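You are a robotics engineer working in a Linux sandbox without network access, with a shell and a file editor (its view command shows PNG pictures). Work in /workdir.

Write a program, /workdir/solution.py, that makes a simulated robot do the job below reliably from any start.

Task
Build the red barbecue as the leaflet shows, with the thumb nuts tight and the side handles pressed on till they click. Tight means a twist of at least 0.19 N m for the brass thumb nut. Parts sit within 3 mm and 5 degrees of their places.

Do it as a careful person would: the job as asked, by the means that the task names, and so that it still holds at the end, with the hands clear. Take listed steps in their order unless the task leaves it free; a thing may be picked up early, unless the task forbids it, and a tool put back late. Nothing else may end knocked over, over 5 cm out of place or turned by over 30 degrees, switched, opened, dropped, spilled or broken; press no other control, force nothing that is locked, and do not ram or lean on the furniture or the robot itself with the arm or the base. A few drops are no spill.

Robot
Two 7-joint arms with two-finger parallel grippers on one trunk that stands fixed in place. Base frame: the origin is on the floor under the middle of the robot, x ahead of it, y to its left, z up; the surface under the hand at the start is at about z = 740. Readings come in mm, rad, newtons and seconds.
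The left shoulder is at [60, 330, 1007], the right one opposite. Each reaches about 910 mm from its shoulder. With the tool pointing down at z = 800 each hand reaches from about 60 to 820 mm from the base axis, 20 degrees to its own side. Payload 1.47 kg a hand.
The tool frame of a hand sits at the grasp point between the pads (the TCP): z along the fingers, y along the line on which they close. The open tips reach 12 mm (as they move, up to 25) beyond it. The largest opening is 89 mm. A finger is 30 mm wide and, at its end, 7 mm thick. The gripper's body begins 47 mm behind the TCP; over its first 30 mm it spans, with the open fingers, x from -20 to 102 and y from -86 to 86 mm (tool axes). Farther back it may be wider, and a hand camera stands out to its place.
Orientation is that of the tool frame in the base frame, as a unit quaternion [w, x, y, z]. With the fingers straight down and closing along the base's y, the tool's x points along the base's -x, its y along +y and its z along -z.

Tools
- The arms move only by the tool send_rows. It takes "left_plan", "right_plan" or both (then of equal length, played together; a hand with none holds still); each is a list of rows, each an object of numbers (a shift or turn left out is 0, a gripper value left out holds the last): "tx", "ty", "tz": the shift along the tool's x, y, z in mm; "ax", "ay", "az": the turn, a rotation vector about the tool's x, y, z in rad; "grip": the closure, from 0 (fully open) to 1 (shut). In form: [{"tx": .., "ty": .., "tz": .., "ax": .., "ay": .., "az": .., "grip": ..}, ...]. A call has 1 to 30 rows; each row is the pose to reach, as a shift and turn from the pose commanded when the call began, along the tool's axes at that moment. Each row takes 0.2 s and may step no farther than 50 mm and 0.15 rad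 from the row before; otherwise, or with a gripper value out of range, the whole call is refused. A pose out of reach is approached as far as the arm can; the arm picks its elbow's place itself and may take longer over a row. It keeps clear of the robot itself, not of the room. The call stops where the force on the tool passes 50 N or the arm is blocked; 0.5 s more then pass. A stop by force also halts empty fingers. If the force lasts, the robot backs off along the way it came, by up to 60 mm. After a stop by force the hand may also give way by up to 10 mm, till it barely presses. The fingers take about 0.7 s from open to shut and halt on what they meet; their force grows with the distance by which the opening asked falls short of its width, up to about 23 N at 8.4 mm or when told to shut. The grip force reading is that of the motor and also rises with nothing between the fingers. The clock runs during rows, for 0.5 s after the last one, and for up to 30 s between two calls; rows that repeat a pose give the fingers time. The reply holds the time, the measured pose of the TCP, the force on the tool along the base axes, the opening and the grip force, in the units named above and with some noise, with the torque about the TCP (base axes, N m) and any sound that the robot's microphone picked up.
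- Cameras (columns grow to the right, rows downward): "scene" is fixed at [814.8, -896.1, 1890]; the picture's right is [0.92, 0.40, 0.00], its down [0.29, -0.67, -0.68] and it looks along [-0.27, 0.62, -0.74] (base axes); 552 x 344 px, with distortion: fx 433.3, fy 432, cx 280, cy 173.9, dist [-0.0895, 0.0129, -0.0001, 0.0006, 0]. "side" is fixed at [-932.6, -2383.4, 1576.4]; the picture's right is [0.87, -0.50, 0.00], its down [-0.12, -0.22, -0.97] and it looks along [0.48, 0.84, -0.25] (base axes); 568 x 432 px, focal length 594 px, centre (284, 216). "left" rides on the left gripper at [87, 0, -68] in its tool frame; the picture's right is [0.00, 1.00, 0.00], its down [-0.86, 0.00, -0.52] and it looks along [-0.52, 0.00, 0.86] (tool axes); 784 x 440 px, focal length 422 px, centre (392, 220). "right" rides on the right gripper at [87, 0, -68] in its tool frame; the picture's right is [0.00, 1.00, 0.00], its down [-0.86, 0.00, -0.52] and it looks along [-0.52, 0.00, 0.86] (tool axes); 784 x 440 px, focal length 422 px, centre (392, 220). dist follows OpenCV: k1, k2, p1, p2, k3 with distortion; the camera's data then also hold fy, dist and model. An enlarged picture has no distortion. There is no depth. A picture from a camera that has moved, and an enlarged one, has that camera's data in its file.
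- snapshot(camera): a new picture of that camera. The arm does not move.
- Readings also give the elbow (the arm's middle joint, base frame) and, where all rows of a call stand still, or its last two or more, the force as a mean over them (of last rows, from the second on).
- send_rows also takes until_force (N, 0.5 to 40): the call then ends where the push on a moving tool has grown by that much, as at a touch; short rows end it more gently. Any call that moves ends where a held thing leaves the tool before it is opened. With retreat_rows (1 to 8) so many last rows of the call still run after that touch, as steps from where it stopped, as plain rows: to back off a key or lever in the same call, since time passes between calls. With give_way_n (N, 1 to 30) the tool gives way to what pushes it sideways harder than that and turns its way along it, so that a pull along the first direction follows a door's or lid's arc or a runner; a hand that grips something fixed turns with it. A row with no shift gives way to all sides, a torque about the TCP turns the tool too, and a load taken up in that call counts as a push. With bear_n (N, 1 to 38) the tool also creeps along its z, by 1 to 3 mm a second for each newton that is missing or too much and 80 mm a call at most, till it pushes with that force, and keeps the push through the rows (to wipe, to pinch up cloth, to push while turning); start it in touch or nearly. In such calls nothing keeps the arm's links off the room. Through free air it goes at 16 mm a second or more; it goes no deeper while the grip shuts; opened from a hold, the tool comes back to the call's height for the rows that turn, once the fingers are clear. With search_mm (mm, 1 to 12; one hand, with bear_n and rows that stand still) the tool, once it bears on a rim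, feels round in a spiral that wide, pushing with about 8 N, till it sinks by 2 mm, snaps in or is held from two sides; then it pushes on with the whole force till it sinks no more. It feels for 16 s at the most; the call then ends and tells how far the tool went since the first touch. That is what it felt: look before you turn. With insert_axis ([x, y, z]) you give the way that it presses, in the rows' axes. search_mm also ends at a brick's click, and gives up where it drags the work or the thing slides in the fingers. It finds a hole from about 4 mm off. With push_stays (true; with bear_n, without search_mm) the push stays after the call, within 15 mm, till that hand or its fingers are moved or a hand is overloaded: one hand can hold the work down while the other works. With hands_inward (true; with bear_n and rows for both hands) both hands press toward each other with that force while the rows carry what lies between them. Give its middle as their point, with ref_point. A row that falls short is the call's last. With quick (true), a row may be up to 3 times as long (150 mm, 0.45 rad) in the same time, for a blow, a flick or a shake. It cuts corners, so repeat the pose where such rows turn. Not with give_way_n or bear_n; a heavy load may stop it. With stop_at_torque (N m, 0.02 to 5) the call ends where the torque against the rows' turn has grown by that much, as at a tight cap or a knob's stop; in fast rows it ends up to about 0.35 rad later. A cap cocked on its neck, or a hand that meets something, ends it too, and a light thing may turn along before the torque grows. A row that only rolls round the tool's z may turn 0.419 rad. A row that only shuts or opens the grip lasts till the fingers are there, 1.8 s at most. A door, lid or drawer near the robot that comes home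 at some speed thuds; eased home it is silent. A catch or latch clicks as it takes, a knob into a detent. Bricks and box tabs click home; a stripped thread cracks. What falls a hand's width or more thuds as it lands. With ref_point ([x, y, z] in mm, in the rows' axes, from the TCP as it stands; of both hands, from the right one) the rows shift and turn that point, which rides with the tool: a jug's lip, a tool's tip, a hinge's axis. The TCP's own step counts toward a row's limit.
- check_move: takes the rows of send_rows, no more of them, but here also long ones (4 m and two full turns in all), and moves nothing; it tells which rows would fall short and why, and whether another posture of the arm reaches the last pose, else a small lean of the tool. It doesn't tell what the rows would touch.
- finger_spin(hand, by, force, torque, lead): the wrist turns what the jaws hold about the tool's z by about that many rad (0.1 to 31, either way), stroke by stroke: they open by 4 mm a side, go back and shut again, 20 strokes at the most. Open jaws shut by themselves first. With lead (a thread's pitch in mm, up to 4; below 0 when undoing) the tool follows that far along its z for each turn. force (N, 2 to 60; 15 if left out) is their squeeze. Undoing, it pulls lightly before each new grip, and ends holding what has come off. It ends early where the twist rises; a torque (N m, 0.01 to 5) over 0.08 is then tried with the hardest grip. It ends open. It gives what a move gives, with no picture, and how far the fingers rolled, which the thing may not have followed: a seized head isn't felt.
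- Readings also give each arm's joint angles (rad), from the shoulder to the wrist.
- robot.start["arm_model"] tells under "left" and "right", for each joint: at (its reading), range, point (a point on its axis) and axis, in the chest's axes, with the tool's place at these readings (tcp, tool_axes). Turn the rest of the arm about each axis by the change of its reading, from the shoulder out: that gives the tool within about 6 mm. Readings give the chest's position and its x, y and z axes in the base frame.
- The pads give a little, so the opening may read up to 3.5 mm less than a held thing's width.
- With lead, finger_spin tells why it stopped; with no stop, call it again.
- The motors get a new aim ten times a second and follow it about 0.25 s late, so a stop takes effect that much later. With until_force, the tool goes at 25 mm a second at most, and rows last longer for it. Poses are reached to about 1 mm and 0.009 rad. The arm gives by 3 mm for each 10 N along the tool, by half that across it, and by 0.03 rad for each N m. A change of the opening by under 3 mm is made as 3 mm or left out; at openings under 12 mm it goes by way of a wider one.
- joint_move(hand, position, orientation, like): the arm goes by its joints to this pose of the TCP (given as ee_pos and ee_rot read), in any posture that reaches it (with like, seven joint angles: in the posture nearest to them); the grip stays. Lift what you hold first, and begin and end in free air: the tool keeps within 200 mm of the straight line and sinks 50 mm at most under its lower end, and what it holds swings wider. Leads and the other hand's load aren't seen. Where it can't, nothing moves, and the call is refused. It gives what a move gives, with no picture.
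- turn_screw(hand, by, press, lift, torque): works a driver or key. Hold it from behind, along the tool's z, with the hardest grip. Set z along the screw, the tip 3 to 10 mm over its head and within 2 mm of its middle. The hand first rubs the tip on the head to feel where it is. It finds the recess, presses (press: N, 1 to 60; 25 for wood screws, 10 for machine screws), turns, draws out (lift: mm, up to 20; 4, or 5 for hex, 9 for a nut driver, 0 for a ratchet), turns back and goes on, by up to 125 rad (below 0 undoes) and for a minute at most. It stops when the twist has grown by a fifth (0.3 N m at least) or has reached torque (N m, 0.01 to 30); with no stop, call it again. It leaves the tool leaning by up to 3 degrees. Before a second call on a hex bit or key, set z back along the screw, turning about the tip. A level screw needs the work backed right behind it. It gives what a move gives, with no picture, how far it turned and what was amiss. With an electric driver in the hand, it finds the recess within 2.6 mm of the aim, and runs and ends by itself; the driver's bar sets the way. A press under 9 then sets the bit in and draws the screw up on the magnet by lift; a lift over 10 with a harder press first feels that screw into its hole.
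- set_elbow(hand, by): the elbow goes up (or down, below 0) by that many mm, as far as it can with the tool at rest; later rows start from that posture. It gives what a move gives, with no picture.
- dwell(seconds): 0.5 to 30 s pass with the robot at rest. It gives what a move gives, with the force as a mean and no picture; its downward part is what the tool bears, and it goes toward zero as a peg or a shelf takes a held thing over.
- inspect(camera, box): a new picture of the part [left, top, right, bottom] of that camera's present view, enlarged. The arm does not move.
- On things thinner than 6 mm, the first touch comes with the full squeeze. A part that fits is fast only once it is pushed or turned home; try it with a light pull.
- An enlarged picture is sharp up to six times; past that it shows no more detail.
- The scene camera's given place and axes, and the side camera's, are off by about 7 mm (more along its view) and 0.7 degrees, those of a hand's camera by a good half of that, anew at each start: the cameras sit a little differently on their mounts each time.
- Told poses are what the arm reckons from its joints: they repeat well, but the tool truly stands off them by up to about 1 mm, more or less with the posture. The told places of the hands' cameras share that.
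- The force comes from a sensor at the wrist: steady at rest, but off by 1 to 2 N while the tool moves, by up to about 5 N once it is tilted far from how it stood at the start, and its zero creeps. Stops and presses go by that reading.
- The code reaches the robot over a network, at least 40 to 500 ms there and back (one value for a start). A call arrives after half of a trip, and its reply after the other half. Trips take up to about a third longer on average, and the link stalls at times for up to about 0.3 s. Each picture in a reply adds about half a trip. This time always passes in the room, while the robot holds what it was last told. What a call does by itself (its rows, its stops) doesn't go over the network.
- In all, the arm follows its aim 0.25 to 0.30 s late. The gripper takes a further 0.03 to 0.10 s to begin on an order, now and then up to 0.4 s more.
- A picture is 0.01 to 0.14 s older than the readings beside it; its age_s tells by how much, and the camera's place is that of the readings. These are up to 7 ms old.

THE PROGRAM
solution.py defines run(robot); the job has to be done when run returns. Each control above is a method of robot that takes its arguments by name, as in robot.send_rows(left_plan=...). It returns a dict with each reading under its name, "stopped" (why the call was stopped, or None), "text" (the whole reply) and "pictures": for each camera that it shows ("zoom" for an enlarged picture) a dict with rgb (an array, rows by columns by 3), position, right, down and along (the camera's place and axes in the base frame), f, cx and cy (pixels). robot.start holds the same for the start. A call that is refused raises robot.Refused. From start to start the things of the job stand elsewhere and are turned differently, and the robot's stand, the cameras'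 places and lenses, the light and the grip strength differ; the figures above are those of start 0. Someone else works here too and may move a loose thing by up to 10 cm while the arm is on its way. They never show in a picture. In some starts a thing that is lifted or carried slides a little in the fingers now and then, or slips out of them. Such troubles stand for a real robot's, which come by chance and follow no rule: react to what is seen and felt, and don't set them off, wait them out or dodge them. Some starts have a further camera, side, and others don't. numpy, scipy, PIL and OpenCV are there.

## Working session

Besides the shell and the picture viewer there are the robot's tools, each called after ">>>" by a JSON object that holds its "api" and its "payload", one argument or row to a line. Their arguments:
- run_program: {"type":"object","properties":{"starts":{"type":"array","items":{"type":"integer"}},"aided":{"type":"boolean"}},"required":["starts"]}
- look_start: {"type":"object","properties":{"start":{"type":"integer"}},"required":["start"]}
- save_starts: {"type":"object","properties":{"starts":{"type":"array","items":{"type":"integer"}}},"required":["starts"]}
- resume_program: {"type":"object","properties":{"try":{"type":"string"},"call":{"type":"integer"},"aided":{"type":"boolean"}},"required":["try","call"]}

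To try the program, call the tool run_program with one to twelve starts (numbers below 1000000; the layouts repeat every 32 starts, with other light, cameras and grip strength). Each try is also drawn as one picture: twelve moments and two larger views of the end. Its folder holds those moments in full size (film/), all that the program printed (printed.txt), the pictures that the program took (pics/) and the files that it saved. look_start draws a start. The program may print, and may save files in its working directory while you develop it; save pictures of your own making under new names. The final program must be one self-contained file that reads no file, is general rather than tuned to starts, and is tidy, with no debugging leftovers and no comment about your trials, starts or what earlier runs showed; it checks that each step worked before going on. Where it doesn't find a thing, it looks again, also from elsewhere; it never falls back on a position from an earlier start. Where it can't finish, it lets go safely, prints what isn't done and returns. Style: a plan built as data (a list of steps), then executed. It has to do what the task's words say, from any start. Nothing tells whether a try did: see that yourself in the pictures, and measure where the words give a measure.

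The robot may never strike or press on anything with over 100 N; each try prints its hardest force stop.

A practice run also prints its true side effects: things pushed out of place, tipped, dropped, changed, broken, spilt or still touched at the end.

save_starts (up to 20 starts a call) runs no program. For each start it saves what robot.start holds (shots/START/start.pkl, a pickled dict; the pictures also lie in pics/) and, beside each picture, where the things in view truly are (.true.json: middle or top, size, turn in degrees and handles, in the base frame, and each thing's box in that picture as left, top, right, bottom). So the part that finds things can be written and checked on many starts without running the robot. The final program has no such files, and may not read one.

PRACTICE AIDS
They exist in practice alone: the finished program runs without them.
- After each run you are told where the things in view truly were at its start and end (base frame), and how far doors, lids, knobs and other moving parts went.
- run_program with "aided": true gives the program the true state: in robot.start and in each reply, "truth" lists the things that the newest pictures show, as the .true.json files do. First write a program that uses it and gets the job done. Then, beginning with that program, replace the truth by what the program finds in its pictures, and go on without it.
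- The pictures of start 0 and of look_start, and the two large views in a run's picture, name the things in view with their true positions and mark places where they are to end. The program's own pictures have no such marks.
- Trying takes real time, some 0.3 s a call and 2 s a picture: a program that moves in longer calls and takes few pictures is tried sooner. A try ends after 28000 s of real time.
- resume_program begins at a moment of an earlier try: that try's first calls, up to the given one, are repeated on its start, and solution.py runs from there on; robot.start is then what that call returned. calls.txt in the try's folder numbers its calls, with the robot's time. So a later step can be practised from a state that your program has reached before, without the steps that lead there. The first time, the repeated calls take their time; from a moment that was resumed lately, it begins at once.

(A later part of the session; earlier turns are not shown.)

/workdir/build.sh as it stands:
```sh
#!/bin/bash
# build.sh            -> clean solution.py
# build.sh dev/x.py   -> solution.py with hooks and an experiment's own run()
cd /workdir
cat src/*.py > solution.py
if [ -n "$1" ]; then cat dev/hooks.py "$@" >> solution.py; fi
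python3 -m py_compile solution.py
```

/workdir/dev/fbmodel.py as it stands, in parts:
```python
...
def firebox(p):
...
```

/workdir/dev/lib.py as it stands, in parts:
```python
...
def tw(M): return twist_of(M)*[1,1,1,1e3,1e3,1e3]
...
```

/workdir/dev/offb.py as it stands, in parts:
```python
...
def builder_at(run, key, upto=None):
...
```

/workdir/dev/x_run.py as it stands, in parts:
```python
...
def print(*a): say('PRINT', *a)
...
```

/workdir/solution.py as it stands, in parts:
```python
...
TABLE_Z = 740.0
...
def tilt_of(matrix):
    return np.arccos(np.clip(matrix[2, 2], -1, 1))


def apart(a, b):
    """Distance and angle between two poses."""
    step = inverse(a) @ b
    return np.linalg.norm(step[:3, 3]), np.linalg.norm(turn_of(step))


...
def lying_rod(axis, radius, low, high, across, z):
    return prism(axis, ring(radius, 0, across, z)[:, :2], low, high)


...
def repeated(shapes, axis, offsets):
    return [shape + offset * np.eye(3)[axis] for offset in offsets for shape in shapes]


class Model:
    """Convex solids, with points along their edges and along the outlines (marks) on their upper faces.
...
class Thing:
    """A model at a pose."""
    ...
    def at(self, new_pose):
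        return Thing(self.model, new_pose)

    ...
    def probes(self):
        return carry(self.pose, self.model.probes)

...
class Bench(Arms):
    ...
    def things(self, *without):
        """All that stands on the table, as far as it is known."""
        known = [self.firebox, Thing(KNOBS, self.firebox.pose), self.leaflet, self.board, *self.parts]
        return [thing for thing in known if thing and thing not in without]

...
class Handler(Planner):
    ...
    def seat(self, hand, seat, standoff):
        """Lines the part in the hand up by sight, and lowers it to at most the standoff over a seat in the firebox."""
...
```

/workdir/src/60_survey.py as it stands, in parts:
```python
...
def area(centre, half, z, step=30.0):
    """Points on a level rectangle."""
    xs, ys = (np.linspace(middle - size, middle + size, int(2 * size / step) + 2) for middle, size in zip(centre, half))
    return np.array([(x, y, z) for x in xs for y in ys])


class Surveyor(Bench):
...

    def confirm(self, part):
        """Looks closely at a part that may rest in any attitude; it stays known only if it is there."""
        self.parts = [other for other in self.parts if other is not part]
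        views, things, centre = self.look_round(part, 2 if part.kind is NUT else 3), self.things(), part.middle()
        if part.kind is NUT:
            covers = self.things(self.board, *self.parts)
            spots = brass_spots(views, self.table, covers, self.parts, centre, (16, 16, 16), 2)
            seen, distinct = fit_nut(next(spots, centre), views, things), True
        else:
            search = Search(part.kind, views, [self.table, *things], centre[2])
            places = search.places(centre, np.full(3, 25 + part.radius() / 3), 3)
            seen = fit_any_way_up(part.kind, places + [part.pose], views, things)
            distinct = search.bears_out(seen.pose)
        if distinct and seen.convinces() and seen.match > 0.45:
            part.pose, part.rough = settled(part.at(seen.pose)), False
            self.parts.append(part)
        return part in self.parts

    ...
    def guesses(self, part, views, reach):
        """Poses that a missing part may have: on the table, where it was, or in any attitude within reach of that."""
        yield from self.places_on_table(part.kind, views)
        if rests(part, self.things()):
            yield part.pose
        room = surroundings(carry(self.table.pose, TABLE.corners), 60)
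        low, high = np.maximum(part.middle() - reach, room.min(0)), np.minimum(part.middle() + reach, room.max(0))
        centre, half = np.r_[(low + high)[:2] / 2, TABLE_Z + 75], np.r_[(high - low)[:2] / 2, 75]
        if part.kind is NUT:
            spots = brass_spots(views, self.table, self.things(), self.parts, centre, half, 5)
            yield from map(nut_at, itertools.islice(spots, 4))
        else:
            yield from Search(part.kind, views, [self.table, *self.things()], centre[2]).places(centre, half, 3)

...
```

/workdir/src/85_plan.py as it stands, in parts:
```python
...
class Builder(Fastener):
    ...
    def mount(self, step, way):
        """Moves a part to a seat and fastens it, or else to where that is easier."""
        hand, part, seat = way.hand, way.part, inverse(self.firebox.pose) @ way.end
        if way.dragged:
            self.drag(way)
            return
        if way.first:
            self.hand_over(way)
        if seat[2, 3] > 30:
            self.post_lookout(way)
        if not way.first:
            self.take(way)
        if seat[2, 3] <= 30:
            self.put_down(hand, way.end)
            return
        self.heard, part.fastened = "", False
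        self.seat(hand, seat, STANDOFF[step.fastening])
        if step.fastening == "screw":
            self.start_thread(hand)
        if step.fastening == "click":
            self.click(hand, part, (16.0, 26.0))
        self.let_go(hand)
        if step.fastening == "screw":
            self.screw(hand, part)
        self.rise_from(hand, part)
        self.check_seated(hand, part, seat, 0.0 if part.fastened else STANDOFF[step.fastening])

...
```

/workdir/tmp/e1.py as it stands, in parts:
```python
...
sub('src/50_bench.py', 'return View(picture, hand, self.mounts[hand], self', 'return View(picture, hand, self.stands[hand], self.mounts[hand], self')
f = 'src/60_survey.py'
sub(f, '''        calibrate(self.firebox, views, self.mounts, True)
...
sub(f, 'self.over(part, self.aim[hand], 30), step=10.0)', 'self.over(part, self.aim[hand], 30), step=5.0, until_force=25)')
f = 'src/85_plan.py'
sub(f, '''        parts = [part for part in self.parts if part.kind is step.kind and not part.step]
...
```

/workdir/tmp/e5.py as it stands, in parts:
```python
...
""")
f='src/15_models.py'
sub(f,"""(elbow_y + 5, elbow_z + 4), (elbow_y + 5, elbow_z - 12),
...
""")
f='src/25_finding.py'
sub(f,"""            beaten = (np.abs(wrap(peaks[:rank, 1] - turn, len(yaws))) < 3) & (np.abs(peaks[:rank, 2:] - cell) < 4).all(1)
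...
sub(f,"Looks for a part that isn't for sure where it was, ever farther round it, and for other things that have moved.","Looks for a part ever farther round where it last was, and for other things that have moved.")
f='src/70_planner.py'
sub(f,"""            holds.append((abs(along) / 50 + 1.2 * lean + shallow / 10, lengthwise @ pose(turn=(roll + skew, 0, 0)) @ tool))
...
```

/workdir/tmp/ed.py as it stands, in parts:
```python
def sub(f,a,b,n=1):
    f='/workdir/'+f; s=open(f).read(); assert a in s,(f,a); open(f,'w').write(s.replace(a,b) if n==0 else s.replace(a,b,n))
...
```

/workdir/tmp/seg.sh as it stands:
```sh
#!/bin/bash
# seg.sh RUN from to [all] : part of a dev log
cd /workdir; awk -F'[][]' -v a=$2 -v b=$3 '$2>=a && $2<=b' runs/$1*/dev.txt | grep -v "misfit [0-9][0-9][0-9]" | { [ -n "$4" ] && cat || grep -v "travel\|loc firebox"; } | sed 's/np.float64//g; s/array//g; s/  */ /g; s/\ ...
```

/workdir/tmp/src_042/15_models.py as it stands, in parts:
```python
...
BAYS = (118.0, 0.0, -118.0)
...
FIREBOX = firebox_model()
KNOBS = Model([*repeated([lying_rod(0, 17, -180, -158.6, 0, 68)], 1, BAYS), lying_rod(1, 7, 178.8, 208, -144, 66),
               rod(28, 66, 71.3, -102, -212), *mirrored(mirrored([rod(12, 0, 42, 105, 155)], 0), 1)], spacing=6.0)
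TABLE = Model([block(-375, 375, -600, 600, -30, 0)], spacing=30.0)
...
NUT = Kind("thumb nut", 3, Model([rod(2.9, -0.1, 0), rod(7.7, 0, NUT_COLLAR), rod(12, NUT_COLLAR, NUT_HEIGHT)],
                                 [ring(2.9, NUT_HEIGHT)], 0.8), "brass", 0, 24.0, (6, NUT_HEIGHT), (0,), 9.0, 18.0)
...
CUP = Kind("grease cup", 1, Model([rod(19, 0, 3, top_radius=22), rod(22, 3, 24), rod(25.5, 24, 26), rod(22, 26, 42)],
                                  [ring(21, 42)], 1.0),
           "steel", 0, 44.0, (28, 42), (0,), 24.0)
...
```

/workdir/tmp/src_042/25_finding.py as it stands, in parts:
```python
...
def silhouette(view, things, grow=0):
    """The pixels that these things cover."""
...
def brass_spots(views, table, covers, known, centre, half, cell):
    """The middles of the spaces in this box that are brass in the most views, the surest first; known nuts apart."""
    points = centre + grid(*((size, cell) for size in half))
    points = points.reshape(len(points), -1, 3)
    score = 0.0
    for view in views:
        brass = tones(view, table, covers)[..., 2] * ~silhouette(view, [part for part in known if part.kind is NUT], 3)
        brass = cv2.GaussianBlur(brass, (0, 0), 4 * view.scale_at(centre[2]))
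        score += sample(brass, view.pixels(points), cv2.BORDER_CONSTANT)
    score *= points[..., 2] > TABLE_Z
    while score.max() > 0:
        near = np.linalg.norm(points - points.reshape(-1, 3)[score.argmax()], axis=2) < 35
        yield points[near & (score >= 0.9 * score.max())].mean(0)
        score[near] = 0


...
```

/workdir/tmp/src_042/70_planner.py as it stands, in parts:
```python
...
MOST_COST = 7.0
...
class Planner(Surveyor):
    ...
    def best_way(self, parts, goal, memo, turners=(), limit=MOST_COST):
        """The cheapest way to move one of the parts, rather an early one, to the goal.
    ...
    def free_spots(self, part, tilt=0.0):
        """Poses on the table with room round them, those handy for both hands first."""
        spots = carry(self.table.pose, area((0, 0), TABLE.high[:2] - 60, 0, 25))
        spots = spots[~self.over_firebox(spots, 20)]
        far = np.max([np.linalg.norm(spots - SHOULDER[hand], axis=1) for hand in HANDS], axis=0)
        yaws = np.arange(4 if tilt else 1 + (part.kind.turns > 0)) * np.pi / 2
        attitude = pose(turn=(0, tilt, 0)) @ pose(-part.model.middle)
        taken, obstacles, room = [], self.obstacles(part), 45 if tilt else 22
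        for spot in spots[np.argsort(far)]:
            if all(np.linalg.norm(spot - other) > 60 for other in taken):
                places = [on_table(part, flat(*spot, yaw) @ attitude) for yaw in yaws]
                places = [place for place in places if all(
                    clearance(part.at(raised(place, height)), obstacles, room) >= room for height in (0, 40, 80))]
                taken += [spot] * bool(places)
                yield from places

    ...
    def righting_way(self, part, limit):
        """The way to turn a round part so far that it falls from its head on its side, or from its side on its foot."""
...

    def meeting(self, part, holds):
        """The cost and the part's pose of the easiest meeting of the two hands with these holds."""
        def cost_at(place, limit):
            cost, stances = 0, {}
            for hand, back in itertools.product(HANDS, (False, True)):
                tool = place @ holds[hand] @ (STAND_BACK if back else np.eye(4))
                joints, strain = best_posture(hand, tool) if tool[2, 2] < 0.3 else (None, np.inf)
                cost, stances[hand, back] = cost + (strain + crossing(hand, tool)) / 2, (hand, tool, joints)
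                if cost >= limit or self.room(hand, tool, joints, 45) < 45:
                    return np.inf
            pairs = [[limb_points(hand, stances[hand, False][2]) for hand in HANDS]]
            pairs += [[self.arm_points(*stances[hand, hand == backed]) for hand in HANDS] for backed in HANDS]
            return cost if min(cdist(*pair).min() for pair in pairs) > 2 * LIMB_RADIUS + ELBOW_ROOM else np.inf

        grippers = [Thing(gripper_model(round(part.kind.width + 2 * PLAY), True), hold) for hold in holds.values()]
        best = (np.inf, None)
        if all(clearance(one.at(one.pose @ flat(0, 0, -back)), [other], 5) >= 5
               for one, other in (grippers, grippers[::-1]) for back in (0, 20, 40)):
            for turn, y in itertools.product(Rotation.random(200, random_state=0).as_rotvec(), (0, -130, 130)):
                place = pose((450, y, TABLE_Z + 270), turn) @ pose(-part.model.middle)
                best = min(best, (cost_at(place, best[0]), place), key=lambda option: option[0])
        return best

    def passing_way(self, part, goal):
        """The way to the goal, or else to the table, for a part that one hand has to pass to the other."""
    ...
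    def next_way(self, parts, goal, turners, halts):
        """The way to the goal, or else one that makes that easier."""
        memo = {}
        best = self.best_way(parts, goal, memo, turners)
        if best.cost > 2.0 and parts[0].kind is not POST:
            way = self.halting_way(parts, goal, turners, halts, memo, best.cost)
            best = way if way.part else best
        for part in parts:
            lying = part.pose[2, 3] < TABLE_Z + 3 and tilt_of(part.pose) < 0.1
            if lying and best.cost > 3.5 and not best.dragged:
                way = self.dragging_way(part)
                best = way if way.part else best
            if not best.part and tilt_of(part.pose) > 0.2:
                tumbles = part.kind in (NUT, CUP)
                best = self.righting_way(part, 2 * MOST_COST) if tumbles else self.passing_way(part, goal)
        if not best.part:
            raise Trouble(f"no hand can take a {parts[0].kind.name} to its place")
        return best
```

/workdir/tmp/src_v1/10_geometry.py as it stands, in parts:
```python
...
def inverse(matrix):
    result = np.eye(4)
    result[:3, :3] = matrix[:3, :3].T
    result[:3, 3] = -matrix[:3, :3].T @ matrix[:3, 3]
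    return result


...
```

```bash
cd /workdir/tmp; cat > e_a.py <<'EOF'
from ed import *
sub('src/85_plan.py', '''        hand, part, seat = way.hand, way.part, inverse(self.firebox.pose) @ way.end
        if way.dragged:''', '''        hand, part, seat = way.hand, way.part, inverse(self.firebox.pose) @ way.end
        to_table = part.at(way.end).probes()[:, 2].min() < TABLE_Z + 10
        if way.dragged:''')
sub('src/85_plan.py', '        if seat[2, 3] > 30:\n', '        if not to_table:\n')
sub('src/85_plan.py', '        if seat[2, 3] <= 30:\n', '        if to_table:\n')
sub('src/70_planner.py', 'area((0, 0), TABLE.high[:2] - 60, 0, 25))', 'area((0, 0), TABLE.high[:2] - (110 if tilt else 60), 0, 25))')
sub('src/70_planner.py', '''    def meeting(self, part, holds):''', '''    def tumbling_way(self, part):
        """The way to right a round part, or else to carry it as it lies to where there is room for that."""
        best, memo = self.righting_way(part, 2 * MOST_COST), {}
        if best.part:
            return best
        halts = itertools.islice(self.free_spots(part, tilt_of(part.pose)), 16)
        return min([best] + [self.best_way([part], halt, memo) for halt in halts], key=lambda way: way.cost)

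    def meeting(self, part, holds):''')
sub('src/70_planner.py', '''                tumbles = part.kind in (NUT, CUP)
                best = self.righting_way(part, 2 * MOST_COST) if tumbles else self.passing_way(part, goal)''',
'''                best = self.tumbling_way(part) if part.kind in (NUT, CUP) else self.passing_way(part, goal)''')
sub('src/15_models.py', '''KNOBS = Model([*repeated([lying_rod(0, 17, -180, -158.6, 0, 68)], 1, BAYS), lying_rod(1, 7, 178.8, 208, -144, 66),
''', '''GAS_INLET = Model([lying_rod(1, 7, 178.8, 208, -144, 66)], spacing=6.0)
KNOBS = Model([*repeated([lying_rod(0, 17, -180, -158.6, 0, 68)], 1, BAYS), *GAS_INLET.solids,
''')
sub('src/25_finding.py', 'the surest first; known nuts apart."""', 'the surest first; known things apart."""')
sub('src/25_finding.py', '~silhouette(view, [part for part in known if part.kind is NUT], 3)', '~silhouette(view, known, 3)')
sub('src/60_survey.py', 'brass_spots(views, self.table, covers, self.parts, centre, (16, 16, 16), 2)', 'brass_spots(views, self.table, covers, self.brass(), centre, (16, 16, 16), 2)')
sub('src/60_survey.py', 'brass_spots(views, self.table, self.things(), self.parts, centre, half, 5)', 'brass_spots(views, self.table, self.things(), self.brass(), centre, half, 5)')
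sub('src/60_survey.py', '''    def confirm(self, part):''', '''    def brass(self):
        """The things of brass whose places are known."""
        return [Thing(GAS_INLET, self.firebox.pose), *(part for part in self.parts if part.kind is NUT)]

    def confirm(self, part):''')
EOF
python3 e_a.py; cd ..; ./build.sh; awk 'length>120' solution.py; cat dev/offb.py; cat dev/x_run.py; grep -n "brass_spots" -r dev tmp/*.py | head -20
```

```text
"""offline Builder at a checkpoint of a run"""
exec(open('/workdir/dev/lib.py').read())
KBN = {k.name: k for k in KINDS}
class FakeRobot:
    class Refused(Exception): pass
    def __init__(self, start): self.start = start
def builder_at(run, key, upto=None):
    d = glob.glob(f'/workdir/runs/{run}*')[0]; CK = pickle.load(open(d + '/ck.pkl', 'rb')); S = CK[key]; st = {}
    for n, c, k, r in pickle.load(open(d + '/state.pkl', 'rb'))['trace']:
        if n <= (upto or key): st.update(r)
    b = Builder(FakeRobot(st))
    b.stands = S.get('stands', b.stands); b.aim = {h: b.tool(h) for h in HANDS}; b.mounts = S['mounts']; b.firebox = Thing(FIREBOX, S['firebox']); b.table = Thing(TABLE, S['table']); b.leaflet = Thing(LEAFLET, S['leaflet']); b.board = S['board'] is not None and Thing(BOARD, S['board']) or None
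    b.parts = [Part(KBN[n].model, T, KBN[n], None if m is None else PLAN[m], m is not None) for n, T, m in S['parts']]
    if upto is None: b.aim = S['aim']
    for p, f in zip(b.parts, S.get('fastened', [])): p.fastened = f
    for p in b.parts: p.rough = p.kind is NUT and not p.step and not b.in_firebox(p)
    b.source = S.get('source')
    if S.get('part'):
        i, n, T = S['part']; b.part = b.parts[i] if i is not None else Part(KBN[n].model, T, KBN[n])
    b.held = {h: (b.parts[i], T) for h, (i, T) in S.get('held', {}).items()}
    return b
def nm(b, t): return getattr(getattr(t, 'kind', None), 'name', None) or {id(FIREBOX): 'firebox', id(KNOBS): 'knobs', id(LEAFLET): 'leaflet', id(BOARD): 'board', id(WALL_AND_SHELF): 'wall', id(PEDESTAL): 'pedestal'}[id(t.model)]
def why(b, hand, tool, joints=None):
    joints, strain = (joints, 0) if joints is not None else best_posture(hand, tool)
    if joints is None: return 'no posture'
    g = b.gripper(hand, tool); limb = limb_points(hand, joints)
    return 'strain %.2f' % strain, [(nm(b, t), round(clearance(g, [t], 30))) for t in b.obstacles() if clearance(g, [t], 30) < 30], 'limb', [(nm(b, t), round(t.distance(limb, 100) - 62)) for t in b.obstacles() if t.distance(limb, 100) < 92 and t not in b.pedestals], 'off', round(b.elbow_room(hand, tool, joints))

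_CFG = {}; exec(open('/workdir/tmp/cfg.py').read(), _CFG)
_survey, _advance, _recover, _withdraw, _run = Builder.survey, Builder.advance, Builder.recover, Builder.withdraw, run
def survey(b):
    S = resumed(b)
    if S is None: _survey(b)
    _QUIET[0] = False
    for k in _CFG['skip'](start_number()): _SKIP.add(PLAN[k])
    exec(open('/workdir/tmp/pre.txt').read(), {**globals(), 'b': b})
    if S and S.get('note', '').startswith('TROUBLE'): b.recover()
_SKIP = set(); _open = Builder.open_steps
def advance(b, step):
    if not any(p.kind is step.kind and not p.step and _misfit(p, b.firebox.pose @ step.seat) < TOLERANCE and (p.fastened or not step.fastening) for p in b.parts): checkpoint(b, f'STEP {PLAN.index(step)} {step.name}')
    try: _advance(b, step)
    except Trouble as e: checkpoint(b, f'TROUBLE {e}'); raise
def recover(b):
    try: _recover(b)
    except Trouble as e: say('TROUBLE IN RECOVERY', e); raise
def withdraw(b):
    if b.table: checkpoint(b, 'END')
    _withdraw(b); save_state(b)
Builder.survey, Builder.advance, Builder.recover, Builder.withdraw = survey, advance, recover, withdraw
Builder.open_steps = lambda b: [s for s in _open(b) if s not in _SKIP]
def print(*a): say('PRINT', *a)
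def run(robot):
    try: _run(robot)
    except Exception: say(traceback.format_exc())
    import resource; say('memory', resource.getrusage(0).ru_maxrss // 1024)
tmp/all.py:796:def brass_spots(views, table, covers, known, centre, half, cell):
tmp/all.py:845:        return [nut_at(next(brass_spots([view for view in views if view.shows(head[None], covers)[0]] or views,
tmp/all.py:1642:            spots = brass_spots(views, self.table, covers, self.parts, centre, (16, 16, 16), 2)
tmp/all.py:1675:            spots = brass_spots(views, self.table, self.things(), self.parts, centre, half, 5)
tmp/e5.py:92:sub(f,"""            spots = brass_spots(views, self.table, self.things(self.board, *self.parts), self.parts, centre, (16, 16, 16), 2)
tmp/e5.py:94:            spots = brass_spots(views, self.table, covers, self.parts, centre, (16, 16, 16), 2)
tmp/e_a.py:27:sub('src/60_survey.py', 'brass_spots(views, self.table, covers, self.parts, centre, (16, 16, 16), 2)', 'brass_spots(views, self.table, covers, self.brass(), centre, (16, 16, 16), 2)')
tmp/e_a.py:28:sub('src/60_survey.py', 'brass_spots(views, self.table, self.things(), self.parts, centre, half, 5)', 'brass_spots(views, self.table, self.things(), self.brass(), centre, half, 5)')
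```

```bash
cd /workdir; cat src/50_bench.py src/40_arms.py
```

```text
# ---------------------------------------------------------------------------------------------
# Getting about and looking
# ---------------------------------------------------------------------------------------------

HOME = {hand: pointing_down((330, 380 * SIDE[hand], 1080), 0) for hand in HANDS}
ASIDE = {hand: pointing_down((200, 440 * SIDE[hand], 1260), 0) for hand in HANDS}
HEADINGS = np.arange(12) * np.pi / 6
LIMB_RADIUS = 62.0
ROOM, ELBOW_ROOM = 20.0, 45.0      # the gaps that a travelling arm keeps from things and from the other arm


@dataclass(eq=False)
class Part(Thing):
    kind: Kind = None
    step: object = None     # the step that is done with it
    fastened: bool = False
    rough: bool = False     # whether it has yet to be seen which way up it rests


def swept(hand, first, last):
    """The stances, each a tool pose and its joint angles, that follow as the joints swing from one to another."""
    count = int(max(apart(first[0], last[0])[0] / 30, np.abs(last[1] - first[1]).max() / 0.12)) + 2
    return [(joint_frames(hand, joints)[-1], joints) for joints in np.linspace(first[1], last[1], count)[1:-1]] + [last]


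def crossing(hand, tool):
    """What it costs for a hand to be on the other one's side."""
    return max(-SIDE[hand] * tool[1, 3], 0) / 500


class Bench(Arms):
    """The arms, and what is known of the things around them."""

    def __init__(self, robot):
        super().__init__(robot)
        self.mounts = {hand: np.eye(4) for hand in HANDS}
        self.held = {}
        self.firebox = Thing(FIREBOX, flat(560, 90, TABLE_Z))
        self.table = self.leaflet = self.board = None
        self.parts = []
        self.pedestals = [Thing(PEDESTAL, flat(*SHOULDER[hand][:2], TABLE_Z)) for hand in HANDS]

    def things(self, *without):
        """All that stands on the table, as far as it is known."""
        known = [self.firebox, Thing(KNOBS, self.firebox.pose), self.leaflet, self.board, *self.parts]
        return [thing for thing in known if thing and thing not in without]

    def obstacles(self, *without):
        room = [Thing(WALL_AND_SHELF, self.table.pose)] if self.table else []
        return self.things(*without) + room + self.pedestals

    def gripper(self, hand, tool=None):
        return Thing(gripper_model(round(self.opening(hand)), True), self.tool(hand) if tool is None else tool)

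    def grippers_in_sight(self, hand, tool):
        """What the hand's camera has before it of both grippers, with the hand at this pose."""
        return [Thing(gripper_model(round(self.opening(hand)), False), tool), self.gripper(OTHER[hand])]

    def sight(self, hand, tool):
        return Sight(tool @ CAMERA_IN_TOOL @ self.mounts[hand], self.grippers_in_sight(hand, tool))

    def room(self, hand, tool, joints, enough):
        """The gap that the arm and its load would keep from the room, if smaller than enough."""
        load, obstacles = [self.gripper(hand, tool)], self.obstacles()
        if hand in self.held:
            part, in_hand = self.held[hand]
            load.append(part.at(tool @ in_hand))
            obstacles.remove(part)
        for thing in load:
            enough = min(clearance(thing, obstacles, enough), thing.probes()[:, 2].min() - TABLE_Z)
        return self.limb_room(hand, joints, enough)

    def limb_room(self, hand, joints, enough):
        limb, loads = limb_points(hand, joints), [part for part, _ in self.held.values()]
        gaps = [thing.distance(limb, enough + LIMB_RADIUS)
                for thing in self.obstacles(*loads) if self.table and thing not in self.pedestals]
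        return min(enough + LIMB_RADIUS, limb[:-1, 2].min() - TABLE_Z, *gaps) - LIMB_RADIUS

    def arm_points(self, hand, tool, joints):
        limb = limb_points(hand, joints)
        points = [limb, np.linspace(SHOULDER[hand], limb[0], 4), SHOULDER[hand] + ring(65, 0, corners=8),
                  carry(tool, [(0, 0, -90), (70, 0, -80), (0, 0, -25)])]
        if hand in self.held:
            part, in_hand = self.held[hand]
            ends = np.linspace(part.model.low, part.model.high, 5) * (1, 0, 1)
            points.append(carry(tool @ in_hand, ends))
        return np.vstack(points)

    def elbow_room(self, hand, tool, joints, other_poses=()):
        """The gap that the arm would keep from the other one, at these poses or else where that is."""
        other = OTHER[hand]
        stances = [(at, best_posture(other, at)[0]) for at in other_poses] or [(self.tool(other), self.joints(other))]
        theirs = np.vstack([self.arm_points(other, *stance) for stance in stances if stance[1] is not None])
        return cdist(self.arm_points(hand, tool, joints), theirs).min() - 2 * LIMB_RADIUS

    def way_out(self, hand, stance, level):
        """The stances from this one into the open at the level: up, then towards the robot if need be."""
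        def shifted(shift):
            at = pose(shift) @ tool
            return (at, best_posture(hand, at, posture, 1.0)[0]) if shift.any() else stance

        tool, posture = stance
        rise = max(level - tool[2, 3], 0)
        ups = (shifted(min(rise, height) * UP) for height in (rise, 90, 60, 30, 0))
        knee = next(up for up in ups if up[1] is not None)
        inwards = unit(((300, 0, 0) + np.outer((165, 500, -100), (0, SIDE[hand], 0)) - tool[:3, 3]) * (1, 1, 0))
        for back in [0 * UP] + [length * inward for length in (30, 60, 120, 200) for inward in inwards]:
            end = shifted(back + rise * UP)
            if end[1] is not None and self.room(hand, *end, ROOM) >= ROOM:
                least = self.room(hand, *knee, ROOM) - 1
                line = [shifted((at - tool)[:3, 3]) for at in subdivided(knee[0], [end[0]], 20, 1)[:-1]]
                if all(self.room(hand, at, knee[1] if joints is None else joints, ROOM) >= least
                       for at, joints in line):
                    return [knee, end]
        return None

    def swings_clear(self, hand, first, last, least):
        """Whether the arm keeps its room, and the least gap from the other arm, as it swings between these stances."""
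        swing = swept(hand, first, last)
        return (all(self.elbow_room(hand, *stance) >= least for stance in swing)
                and all(self.room(hand, *stance, ROOM) >= ROOM for stance in swing[::-1]))

    def detour(self, hand, first, last, least):
        """Stances with clear swings from the first to the last; they branch off from both at random till they meet."""
        random, trees = np.random.default_rng(0), ([[first]], [[last]])
        for tree, others in (trees, trees[::-1]) * 150:
            branch = tree[random.integers(len(tree))]
            tool = pose(random.normal((0, 0, 40), 90)) @ branch[-1][0] @ pose(turn=random.normal(0, 0.4, 3))
            joints = best_posture(hand, tool, branch[-1][1], 0.3)[0]
            if joints is not None and self.swings_clear(hand, branch[-1], (tool, joints), least):
                tree.append(branch + [(tool, joints)])
                for other in (others[0], min(others, key=lambda other: np.abs(other[-1][1] - joints).max())):
                    if self.swings_clear(hand, (tool, joints), other[-1], least):
                        return (tree[-1] + other[::-1])[::1 if tree is trees[0] else -1]
        return None

    def arrival(self, hand, goal, work):
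        """The posture for the goal: near the one planned for the work beyond it, or else near the present one."""
        planned = None if work is None else best_posture(hand, work)[0]
        return best_posture(hand, goal, *((self.joints(hand), 0.01) if planned is None else (planned, 0.1)))[0]

    def route(self, hand, goal, work, devious):
        """The lowest clear way to the goal: its straight beginning, the stances to swing through, its straight end."""
        start, end = (self.aim[hand], self.joints(hand)), (goal, self.arrival(hand, goal, work))
        if end[1] is None or self.elbow_room(hand, *end) < ELBOW_ROOM - 5 or self.room(hand, *end, 0) < -6:
            return None
        least, heights = min(ELBOW_ROOM, self.elbow_room(hand, *start)) - 5, (start[0][2, 3], goal[2, 3])
        ways = []
        for level in sorted({*heights, *np.arange(min(heights) + 30, 1210, 30)}):
            out = self.way_out(hand, start, level)
            into = out and self.way_out(hand, end, level)
            if into and all(self.elbow_room(hand, *stance) >= least for stance in out + into):
                ways.append(([out[0][0], out[1][0]], [out[1], into[1]], [into[0][0], goal]))
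                if self.swings_clear(hand, out[1], into[1], least):
                    return ways[-1]
        for beginning, (first, last), ending in ways[len(ways) // 2:][:devious]:
            stances = self.detour(hand, first, last, least)
            return stances and (beginning, stances, ending)
        return None

    def swing_through(self, hand, stances):
        """Swings to the last of the stances, in shorter stretches if the robot refuses a long one."""
        with contextlib.suppress(Trouble):
            return self.swing(hand, *stances[-1])
        half = len(stances) // 2
        if half < 3:
            return self.move(hand, *(tool for tool, _ in stances))
        return self.swing_through(hand, stances[:half]) or self.swing_through(hand, stances[half:])

    def follow(self, hand, goal, work=None, devious=False, tries=3):
        """Goes to the goal if there is a clear way, which may be a devious one; tells whether there was."""
        def straight(waypoints):
            stretches = itertools.pairwise([self.aim[hand], *waypoints])
            waypoints = [end for start, end in stretches if apart(start, end)[0] > 0.01]
            return self.move(hand, *waypoints) if waypoints else None

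        if np.allclose(self.aim[hand], goal):
            return True
        route = tries and self.route(hand, goal, work, devious)
        if not route:
            return False
        beginning, stances, ending = route
        stop = straight(beginning)
        if stop == "out of reach" or (not stop and np.abs(self.joints(hand) - stances[0][1]).max() > 0.25):
            return self.follow(hand, goal, work, devious, tries - 1)
        for first, last in itertools.pairwise(stances):
            stop = stop or self.swing_through(hand, swept(hand, first, last))
        stop = stop or straight(ending)
        if stop and stop != "out of reach":
            raise Trouble(f"the {hand} arm was stopped on its way: {stop}")
        return not stop

    def travel(self, hand, goal, work=None):
        """Takes the hand through free air to the goal, with the other hand out of the way if need be.

        work is the tool pose to which it will go on from there.
        """
        other = OTHER[hand]
        rests = ((other, HOME), (other, ASIDE), (hand, HOME), (other, ASIDE))
        for devious in (False, True):
            if self.follow(hand, goal, work, devious) or any(
                    self.follow(mover, rest[mover], None, devious) and self.follow(hand, goal, work, devious)
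                    for mover, rest in rests):
                return
        raise Trouble(f"the {hand} arm has no clear way to {goal[:3, 3].round()}")

    def go_home(self):
        for hand in sorted(HANDS, key=lambda hand: -SIDE[hand] * self.aim[hand][1, 3]):
            self.travel(hand, HOME[hand])

    def viewpoint(self, hand, target, distances, fault, headings=HEADINGS, other_poses=()):
        """The tool pose for looking at the target whose strain and fault are least, or None."""
        options = []
        for distance, heading, slant in itertools.product(distances, headings, (-0.6, -0.3, 0.0, 0.3, 0.6, 0.9)):
            tool = looking_at(target, distance, heading, slant)
            joints, strain = best_posture(hand, tool, self.joints(hand))
            if joints is not None:
                options.append((strain + crossing(hand, tool), tool, joints))
        best, least = None, np.inf
        for strain, tool, joints in sorted(options, key=lambda option: option[0]):
            if (strain < least and self.room(hand, tool, joints, 45) >= 45
                    and self.elbow_room(hand, tool, joints, other_poses or [HOME[OTHER[hand]]]) > ELBOW_ROOM):
                cost = strain + fault(self.sight(hand, tool))
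                if cost < least:
                    best, least = tool, cost
        return best, least

    def snap(self, hand, zoom_on=None):
        """A picture of the hand's camera; enlarged, if points are given that it has to show."""
        if zoom_on is None:
            picture = self.call("snapshot", camera=hand)["pictures"][hand]
        else:
            sight = self.sight(hand, self.tool(hand))
            pixels = sight.pixels(zoom_on).clip(0, sight.size)
            half = sight.size / 2 * np.clip((np.ptp(pixels, axis=0) / sight.size).max(), 1 / 4, 1)
            middle = ((pixels.min(0) + pixels.max(0)) / 2).clip(half, sight.size - half)
            box = np.r_[middle - half, middle + half].round().astype(int).tolist()
            picture = self.call("inspect", camera=hand, box=box)["pictures"]["zoom"]
        return View(picture, hand, self.stands[hand], self.mounts[hand], self.grippers_in_sight(hand, self.tool(hand)))


# ---------------------------------------------------------------------------------------------
# Moving the arms
# ---------------------------------------------------------------------------------------------

ROW_KEYS = ("tx", "ty", "tz", "ax", "ay", "az")
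MOST_ROWS = 30
GIVE = 0.35         # how far the arm gives for each newton along the tool


class Trouble(Exception):
    """Something did not go as planned."""


def between(a, b, share):
    """The pose part of the way along the straight line and the shortest turn from a to b."""
    result = a @ pose(turn=turn_of(inverse(a) @ b) * share)
    result[:3, 3] = a[:3, 3] + (b[:3, 3] - a[:3, 3]) * share
    return result


def subdivided(start, waypoints, step, turn):
    poses = []
    for end in waypoints:
        distance, angle = apart(start, end)
        count = int(max(distance / step, angle / turn)) + 1
        poses += [between(start, end, (index + 1) / count) for index in range(count)]
        start = end
    return poses


def closure(opening):
    return float(np.clip(1 - opening / 88.7, 0, 1))


def rows_for(start, poses, openings=()):
    rows = [dict(zip(ROW_KEYS, map(float, twist_of(inverse(start) @ goal)))) for goal in poses]
    for row, opening in zip(rows, openings):
        row["grip"] = closure(opening)
    return rows


class Arms:
    """The robot's controls, in terms of poses in the base frame."""

    def __init__(self, robot):
        self.robot = robot
        self.state = dict(robot.start)
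        self.stands = {hand: np.eye(4) for hand in HANDS}       # how each arm is shifted from its told place
        self.aim = {hand: self.tool(hand) for hand in HANDS}
        self.heard = ""

    def call(self, control, **arguments):
        try:
            reply = getattr(self.robot, control)(**arguments)
        except self.robot.Refused as refusal:
            raise Trouble(f"{control} was refused: {refusal}") from refusal
        self.state.update(reply)
        self.heard += f"{reply.get('heard', '')} "
        return reply

    def tool(self, hand):
        w, x, y, z = self.state[f"{hand}_ee_rot"]
        return self.stands[hand] @ pose(self.state[f"{hand}_ee_pos"], Rotation.from_quat([x, y, z, w]).as_rotvec())

    def joints(self, hand):
        return np.array(self.state[f"{hand}_joint angles"])

    def force(self, hand):
        return np.array(self.state[f"{hand}_contact_force"])

    def opening(self, hand):
        return self.state[f"{hand}_gripper_width"]

    def send(self, hand, poses, openings=(), **options):
        """Sends one call's rows; tells why the hand stopped short, if it did."""
        start = self.aim[hand]
        reply = self.call("send_rows", **{f"{hand}_plan": rows_for(start, poses, openings)}, **options)
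        stop = reply["stopped"] or ("out of reach" if "out of reach" in reply["text"] else None)
        tool, self.aim[hand] = self.tool(hand), poses[-1]
        if stop:
            self.aim[hand] = min(subdivided(start, poses, 0.3, 0.004),
                                 key=lambda passed: np.dot(apart(passed, tool), (1, 80)))
        elif "bear_n" in options:
            sunk = (inverse(poses[-1]) @ tool)[2, 3] + GIVE * options["bear_n"]
            self.aim[hand] = poses[-1] @ flat(0, 0, sunk)
        if "search_mm" in options or (stop and apart(self.aim[hand], tool)[0] > 3):
            self.aim[hand] = tool
        if stop and "blocked" in stop:
            raise Trouble(f"the {hand} arm was blocked")
        return stop

    def move(self, hand, *waypoints, step=35.0, turn=0.14, **options):
        """Goes through the waypoints on straight lines; tells why it stopped short, if it did."""
        poses = subdivided(self.aim[hand], waypoints, step, turn) + [waypoints[-1]]
        while poses:
            count = next((index for index, goal in enumerate(poses[:MOST_ROWS])
                          if apart(self.aim[hand], goal)[1] > 2.8), MOST_ROWS)
            stop = self.send(hand, poses[:count], **options)
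            if stop:
                return stop
            poses = poses[count:]
        return None

    def swing(self, hand, tool, joints):
        """Goes by the joints to a pose in free air, in the posture nearest to these angles."""
        x, y, z, w = map(float, Rotation.from_matrix(tool[:3, :3]).as_quat())
        position = (tool - self.stands[hand])[:3, 3]
        stop = self.call("joint_move", hand=hand, position=position.tolist(), orientation=[w, x, y, z],
                         like=joints.tolist())["stopped"]
        self.aim[hand] = self.tool(hand) if stop else tool
        return stop

    def grip(self, hand, opening):
        self.call("send_rows", **{f"{hand}_plan": [{"grip": closure(opening)}]})
```

```bash
cd /workdir; cat > tmp/s2.py <<'EOF'
exec(open('/workdir/dev/offb.py').read())
b = builder_at('044_start304', 370); nut = [p for p in b.parts if p.kind is NUT and not p.step][0]
t0 = time.time(); w = b.tumbling_way(nut); print(w.cost, w.hand, time.time() - t0, tw(w.start), tw(w.end), tilt_of(w.end), tilt_of(w.start), (w.start @ w.hold)[:3, 2], (w.end @ w.hold)[:3, 2])
nut.pose = w.end
t0 = time.time(); w = b.tumbling_way(nut); print(w.cost, w.hand, time.time() - t0, tw(w.start), tw(w.end), tilt_of(w.end), (w.start @ w.hold)[:3, 2], (w.end @ w.hold)[:3, 2])
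EOF
python3 tmp/s2.py; tmp/seg.sh 044_start304 340 400 | cut -c1-220 | head -70
```

```text
3.21734753951113 right 9.159416675567627 [ 231.28 -288.97  753.61   43.62 1642.34 -547.33] [ 430.47 -194.31  752.65    0.   1615.11    0.  ] 1.6151069931915678 1.6151069931915678 [-0.63 -0.04 -0.77] [-0.58 -0.   -0.82]
2.451018259071521 right 2.062703847885132 [ 430.47 -194.31  752.65 2270.11    0.   2171.68] [ 315.95 -120.76  741.97  373.55   49.18 2857.28] 0.26 [-0.85  0.   -0.53] [ 0.31 -0.15 -0.94]
[345] send_rows stopped: stopped in row 16 (left hand): the torque grew by the amount asked | ('T', [-0.04, -0.09, -0.12], ([-0.5, -0.8, 0.1]), 24.0)
[348] send_rows stopped: stopped in row 6 (left hand): the torque grew by the amount asked | ('T', [0.02, -0.13, -0.11], ([-0.5, -0.3, 0.2]), 24.5)
[352] screwed F [-0.7 -0.4 0.4] w 29.3 t 1108.6
[355] loc thumb nut [354, 355] 0.75/0.72 moved [0.6 0.1 -0.8 0.2 -0.2 0. ]
[355] misfit 1.0 [0.6 0.1 -0.8 0.2 -0.2 0. ]
[355] misfit 1.0 [0.6 0.1 -0.8 0.2 -0.2 0. ]
[355] === STEP 5 right thumb nut t 1111 cpu 107 real 1381
[355] === TROUBLE no hand can take a thumb nut to its place t 1111 cpu 113 real 1387
[355] PRINT Trying again, because no hand can take a thumb nut to its place.
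[366] review lost []
[370] fit_nut 0.66/0.67 [231.3 -289. 753.6] tilt 1.62
[370] CONFIRM thumb nut True [368, 370] from [239. -293. 752.] to [239. -292. 753.] tilt 1.62 cpu 4
[370] missing []
[370] LOOKED AGAIN thumb nut missing [] cpu 119
[370] === STEP 5 right thumb nut t 1151 cpu 119 real 1430
[370] === TROUBLE no hand can take a thumb nut to its place t 1151 cpu 126 real 1437
[370] PRINT Trying again, because no hand can take a thumb nut to its place.
[379] review lost []
[383] fit_nut 0.66/0.66 [231.4 -289.2 752.4] tilt 1.53
[383] CONFIRM thumb nut True [381, 383] from [239. -293. 753.] to [239. -292. 753.] tilt 1.53 cpu 3
[383] missing []
[383] LOOKED AGAIN thumb nut missing [] cpu 132
[383] === STEP 5 right thumb nut t 1183 cpu 132 real 1474
[383] === TROUBLE no hand can take a thumb nut to its place t 1183 cpu 139 real 1482
[383] PRINT Trying again, because no hand can take a thumb nut to its place.
[392] review lost []
[396] fit_nut 0.69/0.67 [231.4 -289.4 753.3] tilt 1.58
[396] CONFIRM thumb nut True [394, 396] from [239. -293. 754.] to [239. -292. 753.] tilt 1.58 cpu 4
[396] missing []
[396] LOOKED AGAIN thumb nut missing [] cpu 145
[396] === STEP 5 right thumb nut t 1214 cpu 145 real 1514
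[396] === TROUBLE no hand can take a thumb nut to its place t 1214 cpu 153 real 1522
[396] PRINT Trying again, because no hand can take a thumb nut to its place.
```

```bash
cd /workdir; cat tmp/cfg.py; echo "skip = lambda n: [17, 18, 19]" > tmp/cfg.py; echo "044_start300 654" > tmp/resume.txt; tmp/seg.sh 044_start300 630 660 | cut -c1-200; grep -n "" runs/044_start300/calls.txt | sed -n 650,658p | cut -c1-150; ./build.sh dev/x_run.py
```

```text
skip = lambda s: []
[631] took F [0. 0.5 -0.1] w 42.9
[632] send_rows stopped: stopped in row 2 (right hand): the held thing left the tool | 
[632] === TROUBLE the right arm was stopped on its way: stopped in row 2 (right hand): the held thing left the tool; the commanded pose is now the measured one t 1750 cpu 142 real 2167
[632] PRINT Trying again, because the right arm was stopped on its way: stopped in row 2 (right hand): the held thing left the tool; the commanded pose is now the measured one.
[648] review lost []
[654] any way up 0.62/0.60 tilt 3.14
[654] CONFIRM grease cup True [650, 652, 654] from [725. -203. 761.] to [725. -203. 763.] tilt 3.14 cpu 5
[654] missing []
[654] LOOKED AGAIN grease cup missing [] cpu 150
[654] === STEP 16 grease cup t 1791 cpu 150 real 2220
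[654] WAY right cost 2.94 lean -0.20 from [725. -203. 784.] tilt 3.14 to [221. -172. 772.] direct
[660] loc grease cup [660] 0.59/0.54 moved [0.9 0.1 -0.3 2. 1.3 -1.5]
650:650 1785.0 s inspect
651:651 1787.7 s joint_move
652:652 1788.0 s inspect
653:653 1790.8 s joint_move
654:654 1791.2 s inspect
655:655 1814.0 s joint_move
656:656 1814.3 s inspect
657:657 1815.9 s send_rows
658:658 1818.6 s joint_move
```

>>> {"api": "resume_program", "payload": {
  "try": "044_start300",
  "call": 654
}}

```text
start 300: the program ran to its end; ended at 1907 s after 53 calls; force stops 0; side effects: none; picture: runs/045_start300/film.png
truly, at the start (base frame, mm): red firebox middle [547.0, 80.0, 796.0], turned -91.0 degrees; short burner tube middle [336.0, -217.0, 749.0], turned -82.0 degrees; short heat tent middle [524.0, -414.0, 750.0], turned 179.0 degrees; narrow iron grate middle [368.0, 409.0, 746.0], turned -93.0 degrees; short burner tube middle [346.0, -278.0, 749.0], turned -90.0 degrees; short heat tent middle [615.0, -361.0, 750.0], turned 0.0 degrees; narrow iron grate middle [339.0, 554.0, 746.0], turned -87.0 degrees; short burner tube middle [340.0, -336.0, 749.0], turned -89.0 degrees; short heat tent middle [756.0, -486.0, 750.0], turned -29.0 degrees; narrow iron grate middle [579.0, 469.0, 746.0], turned 0.0 degrees; flame channel middle [344.0, 270.0, 747.0], turned 94.0 degrees; rack post middle [439.0, -407.0, 806.0], turned -90.0 degrees; flame channel middle [260.0, -149.0, 747.0], turned 18.0 degrees; rack post middle [439.0, -457.0, 806.0], turned -90.0 degrees; warming rack middle [241.0, 112.0, 748.0], turned -91.0 degrees; grease cup middle [701.0, -269.0, 761.0], turned 108.0 degrees
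truly, at the end (base frame, mm): red firebox middle [547.0, 80.0, 796.0], turned -91.0 degrees; short burner tube middle [561.0, 206.0, 804.0], turned -91.0 degrees; short heat tent middle [560.0, -29.0, 830.0], turned -91.0 degrees; narrow iron grate middle [561.0, -29.0, 851.0], turned -91.0 degrees; short burner tube middle [556.0, -29.0, 804.0], turned -91.0 degrees; short heat tent middle [565.0, 207.0, 830.0], turned 89.0 degrees; narrow iron grate middle [565.0, 206.0, 851.0], turned -91.0 degrees; short burner tube middle [558.0, 88.0, 804.0], turned -91.0 degrees; short heat tent middle [562.0, 89.0, 830.0], turned -91.0 degrees; narrow iron grate middle [563.0, 89.0, 851.0], turned -91.0 degrees; flame channel middle [573.0, 29.0, 805.0], turned 89.0 degrees; rack post middle [439.0, -407.0, 806.0], turned -90.0 degrees; flame channel middle [576.0, 148.0, 805.0], turned -91.0 degrees; rack post middle [439.0, -457.0, 806.0], turned -90.0 degrees; warming rack middle [241.0, 112.0, 748.0], turned -91.0 degrees; grease cup middle [456.0, -121.0, 807.0], turned 57.0 degrees
```

```bash
cd /workdir; cut -c1-200 runs/045_start300/printed.txt | tail -50
```

```text
(no output)
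```

```bash
cd /workdir; ls runs/045_start300; cat tmp/seg.sh; tmp/seg.sh 045_start300 0 2000 | cut -c1-200 | tail -50
```

```text
calls.txt
ck.pkl
dev.txt
film
film.png
pics
printed.txt
solution.py
state.pkl
#!/bin/bash
# seg.sh RUN from to [all] : part of a dev log
cd /workdir; awk -F'[][]' -v a=$2 -v b=$3 '$2>=a && $2<=b' runs/$1*/dev.txt | grep -v "misfit [0-9][0-9][0-9]" | { [ -n "$4" ] && cat || grep -v "travel\|loc firebox"; } | sed 's/np.float64//g; s/array//g; s/  */ /g; s/\[ /[/g' | cut -c1-230
[654] resumed 044_start300 654 1790.8 1786.7
[654] === STEP 16 grease cup t 1787 cpu 2 real 1611
[654] WAY right cost 3.86 lean -0.20 from [725. -203. 784.] tilt 3.14 to [295. -147. 772.] direct
[658] loc grease cup [658] 0.06/0.05 moved [-0.1 -0.4 -0.4 0.1 -0.2 1.5]
[658] === TROUBLE the grease cup isn't where it should be t 1804 cpu 14 real 1633
[658] PRINT Trying again, because the grease cup isn't where it should be.
[672] review lost []
[678] any way up 0.64/0.62 tilt 1.40
[678] CONFIRM grease cup True [674, 676, 678] from [725. -203. 763.] to [671. -258. 767.] tilt 1.40 cpu 5
[678] missing []
[678] LOOKED AGAIN grease cup missing [] cpu 21
[678] === STEP 16 grease cup t 1841 cpu 21 real 1670
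[678] WAY right cost 1.42 lean 0.95 from [691. -263. 763.] tilt 1.40 to [454. -121. 787.] direct
[683] loc grease cup [683] 0.72/0.67 moved [0.3 -0. -1.1 -0.6 -2.2 -6. ]
[687] took F [-1.3 0.3 -2.4] w 42.9
[688] REFUSED joint_move was refused: it found no way there; nothing moved
[693] loc grease cup [692, 693] 0.66/0.60 moved [-2. 0.7 2.4 -2.1 -2.2 3.2]
[698] loc grease cup [697, 698] 0.65/0.60 moved [0.5 -0.1 0.2 -0.2 2.6 0.1]
[698] misfit 0.6 [-0.5 0.2 0.5 4.2 -2.7 0. ]
[702] loc grease cup [701, 702] 0.61/0.57 moved [-1. -0.1 0.1 0.3 0.7 -0. ]
[702] misfit 1.0 [-1. -0.1 0.1 0.3 0.7 -0. ]
[702] misfit 1.0 [-1. -0.1 0.1 0.3 0.7 -0. ]
[702] === END t 1894 cpu 28 real 1727
[706] PRINT The barbecue is built.
[706] memory 252
```

```bash
cd /workdir; echo "skip = lambda s: []" > tmp/cfg.py; : > tmp/resume.txt; ./build.sh; awk 'length>120' solution.py; python3 -m pyflakes solution.py 2>&1 | head; cat tmp/q6.py; sed -n 1,40p solution.py; rm -rf tmp/src_046; cp -r src tmp/src_046
```

```text
python3.13: No module named pyflakes
exec(open('/workdir/dev/lib.py').read())
import re
for d in sorted(sum([glob.glob(f'/workdir/runs/{p}*') for p in sys.argv[1:]], [])):
    run = os.path.basename(d); S, W = load_run(run); t0 = time.time(); k = 0
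    for f in S['fits']:
        if not f['kind']: continue
        spread, bounds = f['doubt']; frame = f['frame']
        mv = lambda p: tw(inverse(frame) @ p @ inverse(f['start']) @ frame)
        if (np.abs(mv(f['pose']) / [1, 1, 1, 1e3, 1e3, 1e3]) < 2.5 * np.array(spread) + 1e-3).all(): continue
        S2 = dict(S, fits=[f]); t, views, bl, _ = replay(S2, W, f['ns'][0]); k += 1
        r = locate(t, views, bl, spread, bounds, frame); dd = apart(r.pose, f['pose'])
        if dd[0] > 1.5 or dd[1] > 0.03: print(run, f['ns'], f['kind'], bounds, 'old', mv(f['pose']).round(1), 'new %.2f/%.2f' % (r.match, r.weakest), mv(r.pose).round(1), flush=True)
        W.clear()
    print(run, k, '%.0fs' % (time.time() - t0), flush=True)
"""Builds the red table barbecue in the order of its leaflet.

Units are mm, rad and N.  A pose is a 4 x 4 matrix.  The hand cameras are calibrated on the
firebox, parts are found by fitting solid models to the edges in the pictures, and each part is
measured in the hand over its place, set down by feel and measured again.
"""
import collections
import contextlib
import functools
import itertools
from dataclasses import dataclass, field

import cv2
import numpy as np
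from numpy.linalg import inv as inverse
from scipy import ndimage
from scipy.optimize import least_squares
from scipy.spatial import ConvexHull
from scipy.spatial.distance import cdist
from scipy.spatial.transform import Rotation

TABLE_Z = 740.0
HANDS = ("left", "right")
OTHER = {"left": "right", "right": "left"}
SIDE = {"left": 1.0, "right": -1.0}
UP = np.array([0.0, 0.0, 1.0])


# ---------------------------------------------------------------------------------------------
# Poses
# ---------------------------------------------------------------------------------------------

def pose(position=(0, 0, 0), turn=(0, 0, 0)):
    """The pose with this position and rotation vector."""
    matrix = np.eye(4)
    matrix[:3, :3] = cv2.Rodrigues(np.array(turn, float))[0]
    matrix[:3, 3] = position
    return matrix
```

```bash
cd /workdir; time python3 tmp/q6.py 044_start304 2>&1 | tail -20 | cut -c1-200; cat > tmp/s3.py <<'EOF'
exec(open('/workdir/dev/offb.py').read())
b = builder_at('044_start304', 370)
print(len(b.brass()), len(KNOBS.solids), KNOBS.low, KNOBS.high)
EOF
python3 tmp/s3.py; cat tmp/r9.py
```

```text
044_start304 8 2s
4 9 [-180.   -239.88    0.  ] [116.95 208.    84.93]
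exec(open('/workdir/dev/offb.py').read())
rows = []
for d in sorted(glob.glob('/workdir/runs/03[789]_*') + glob.glob('/workdir/runs/04[01]_*'))[int(sys.argv[1])::2]:
    S, W = load_run(os.path.basename(d))
    for c in S.get('confirms', []):
        kind = KBN[c['kind']]
        if kind is NUT or not c['ok']: continue
        views = [W[n] for n in c['ns']]
        for v, cam in zip(views, c['cams']): v.camera = cam
        things = [Thing(FIREBOX, c['firebox']), Thing(KNOBS, c['firebox']), Thing(LEAFLET, S['leaflet']), Thing(BOARD, S['board'])] + [Part(KBN[n].model, T, KBN[n]) for n, T in c['known']]
        thing = Thing(kind.model, c['pose'])
        if clearance(thing, things, 4) < 4: continue
        best = fit(thing, views, things, (1, 1, 1, .03, .03, .03), (0.8, 0.4), thing.pose @ pose(kind.model.middle))
        old = thing.pose
        thing.pose, frame = toppled(thing), pose(thing.middle())
        starts = [thing.pose] + scan(thing, views, things, grid((28, 2), (28, 2), 0, 0, 0, 0), 2.0, frame)
        lying = best_fit(thing, starts, views, things, LYING[0], (1.5, 0.8, 0.4), frame)
        print(d[-12:], c['ns'][0], kind.name, 'tilt %.2f -> %.2f' % (tilt_of(old), tilt_of(lying.pose)), 'merit %.2f -> %.2f' % (best.merit(), lying.merit()), (thing.at(lying.pose).middle() - thing.at(old).middle()).round(1), 'turn %.2f' % apart(old, lying.pose)[1], flush=True)
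real	0m2.899s
user	0m2.726s
sys	0m0.203s
```

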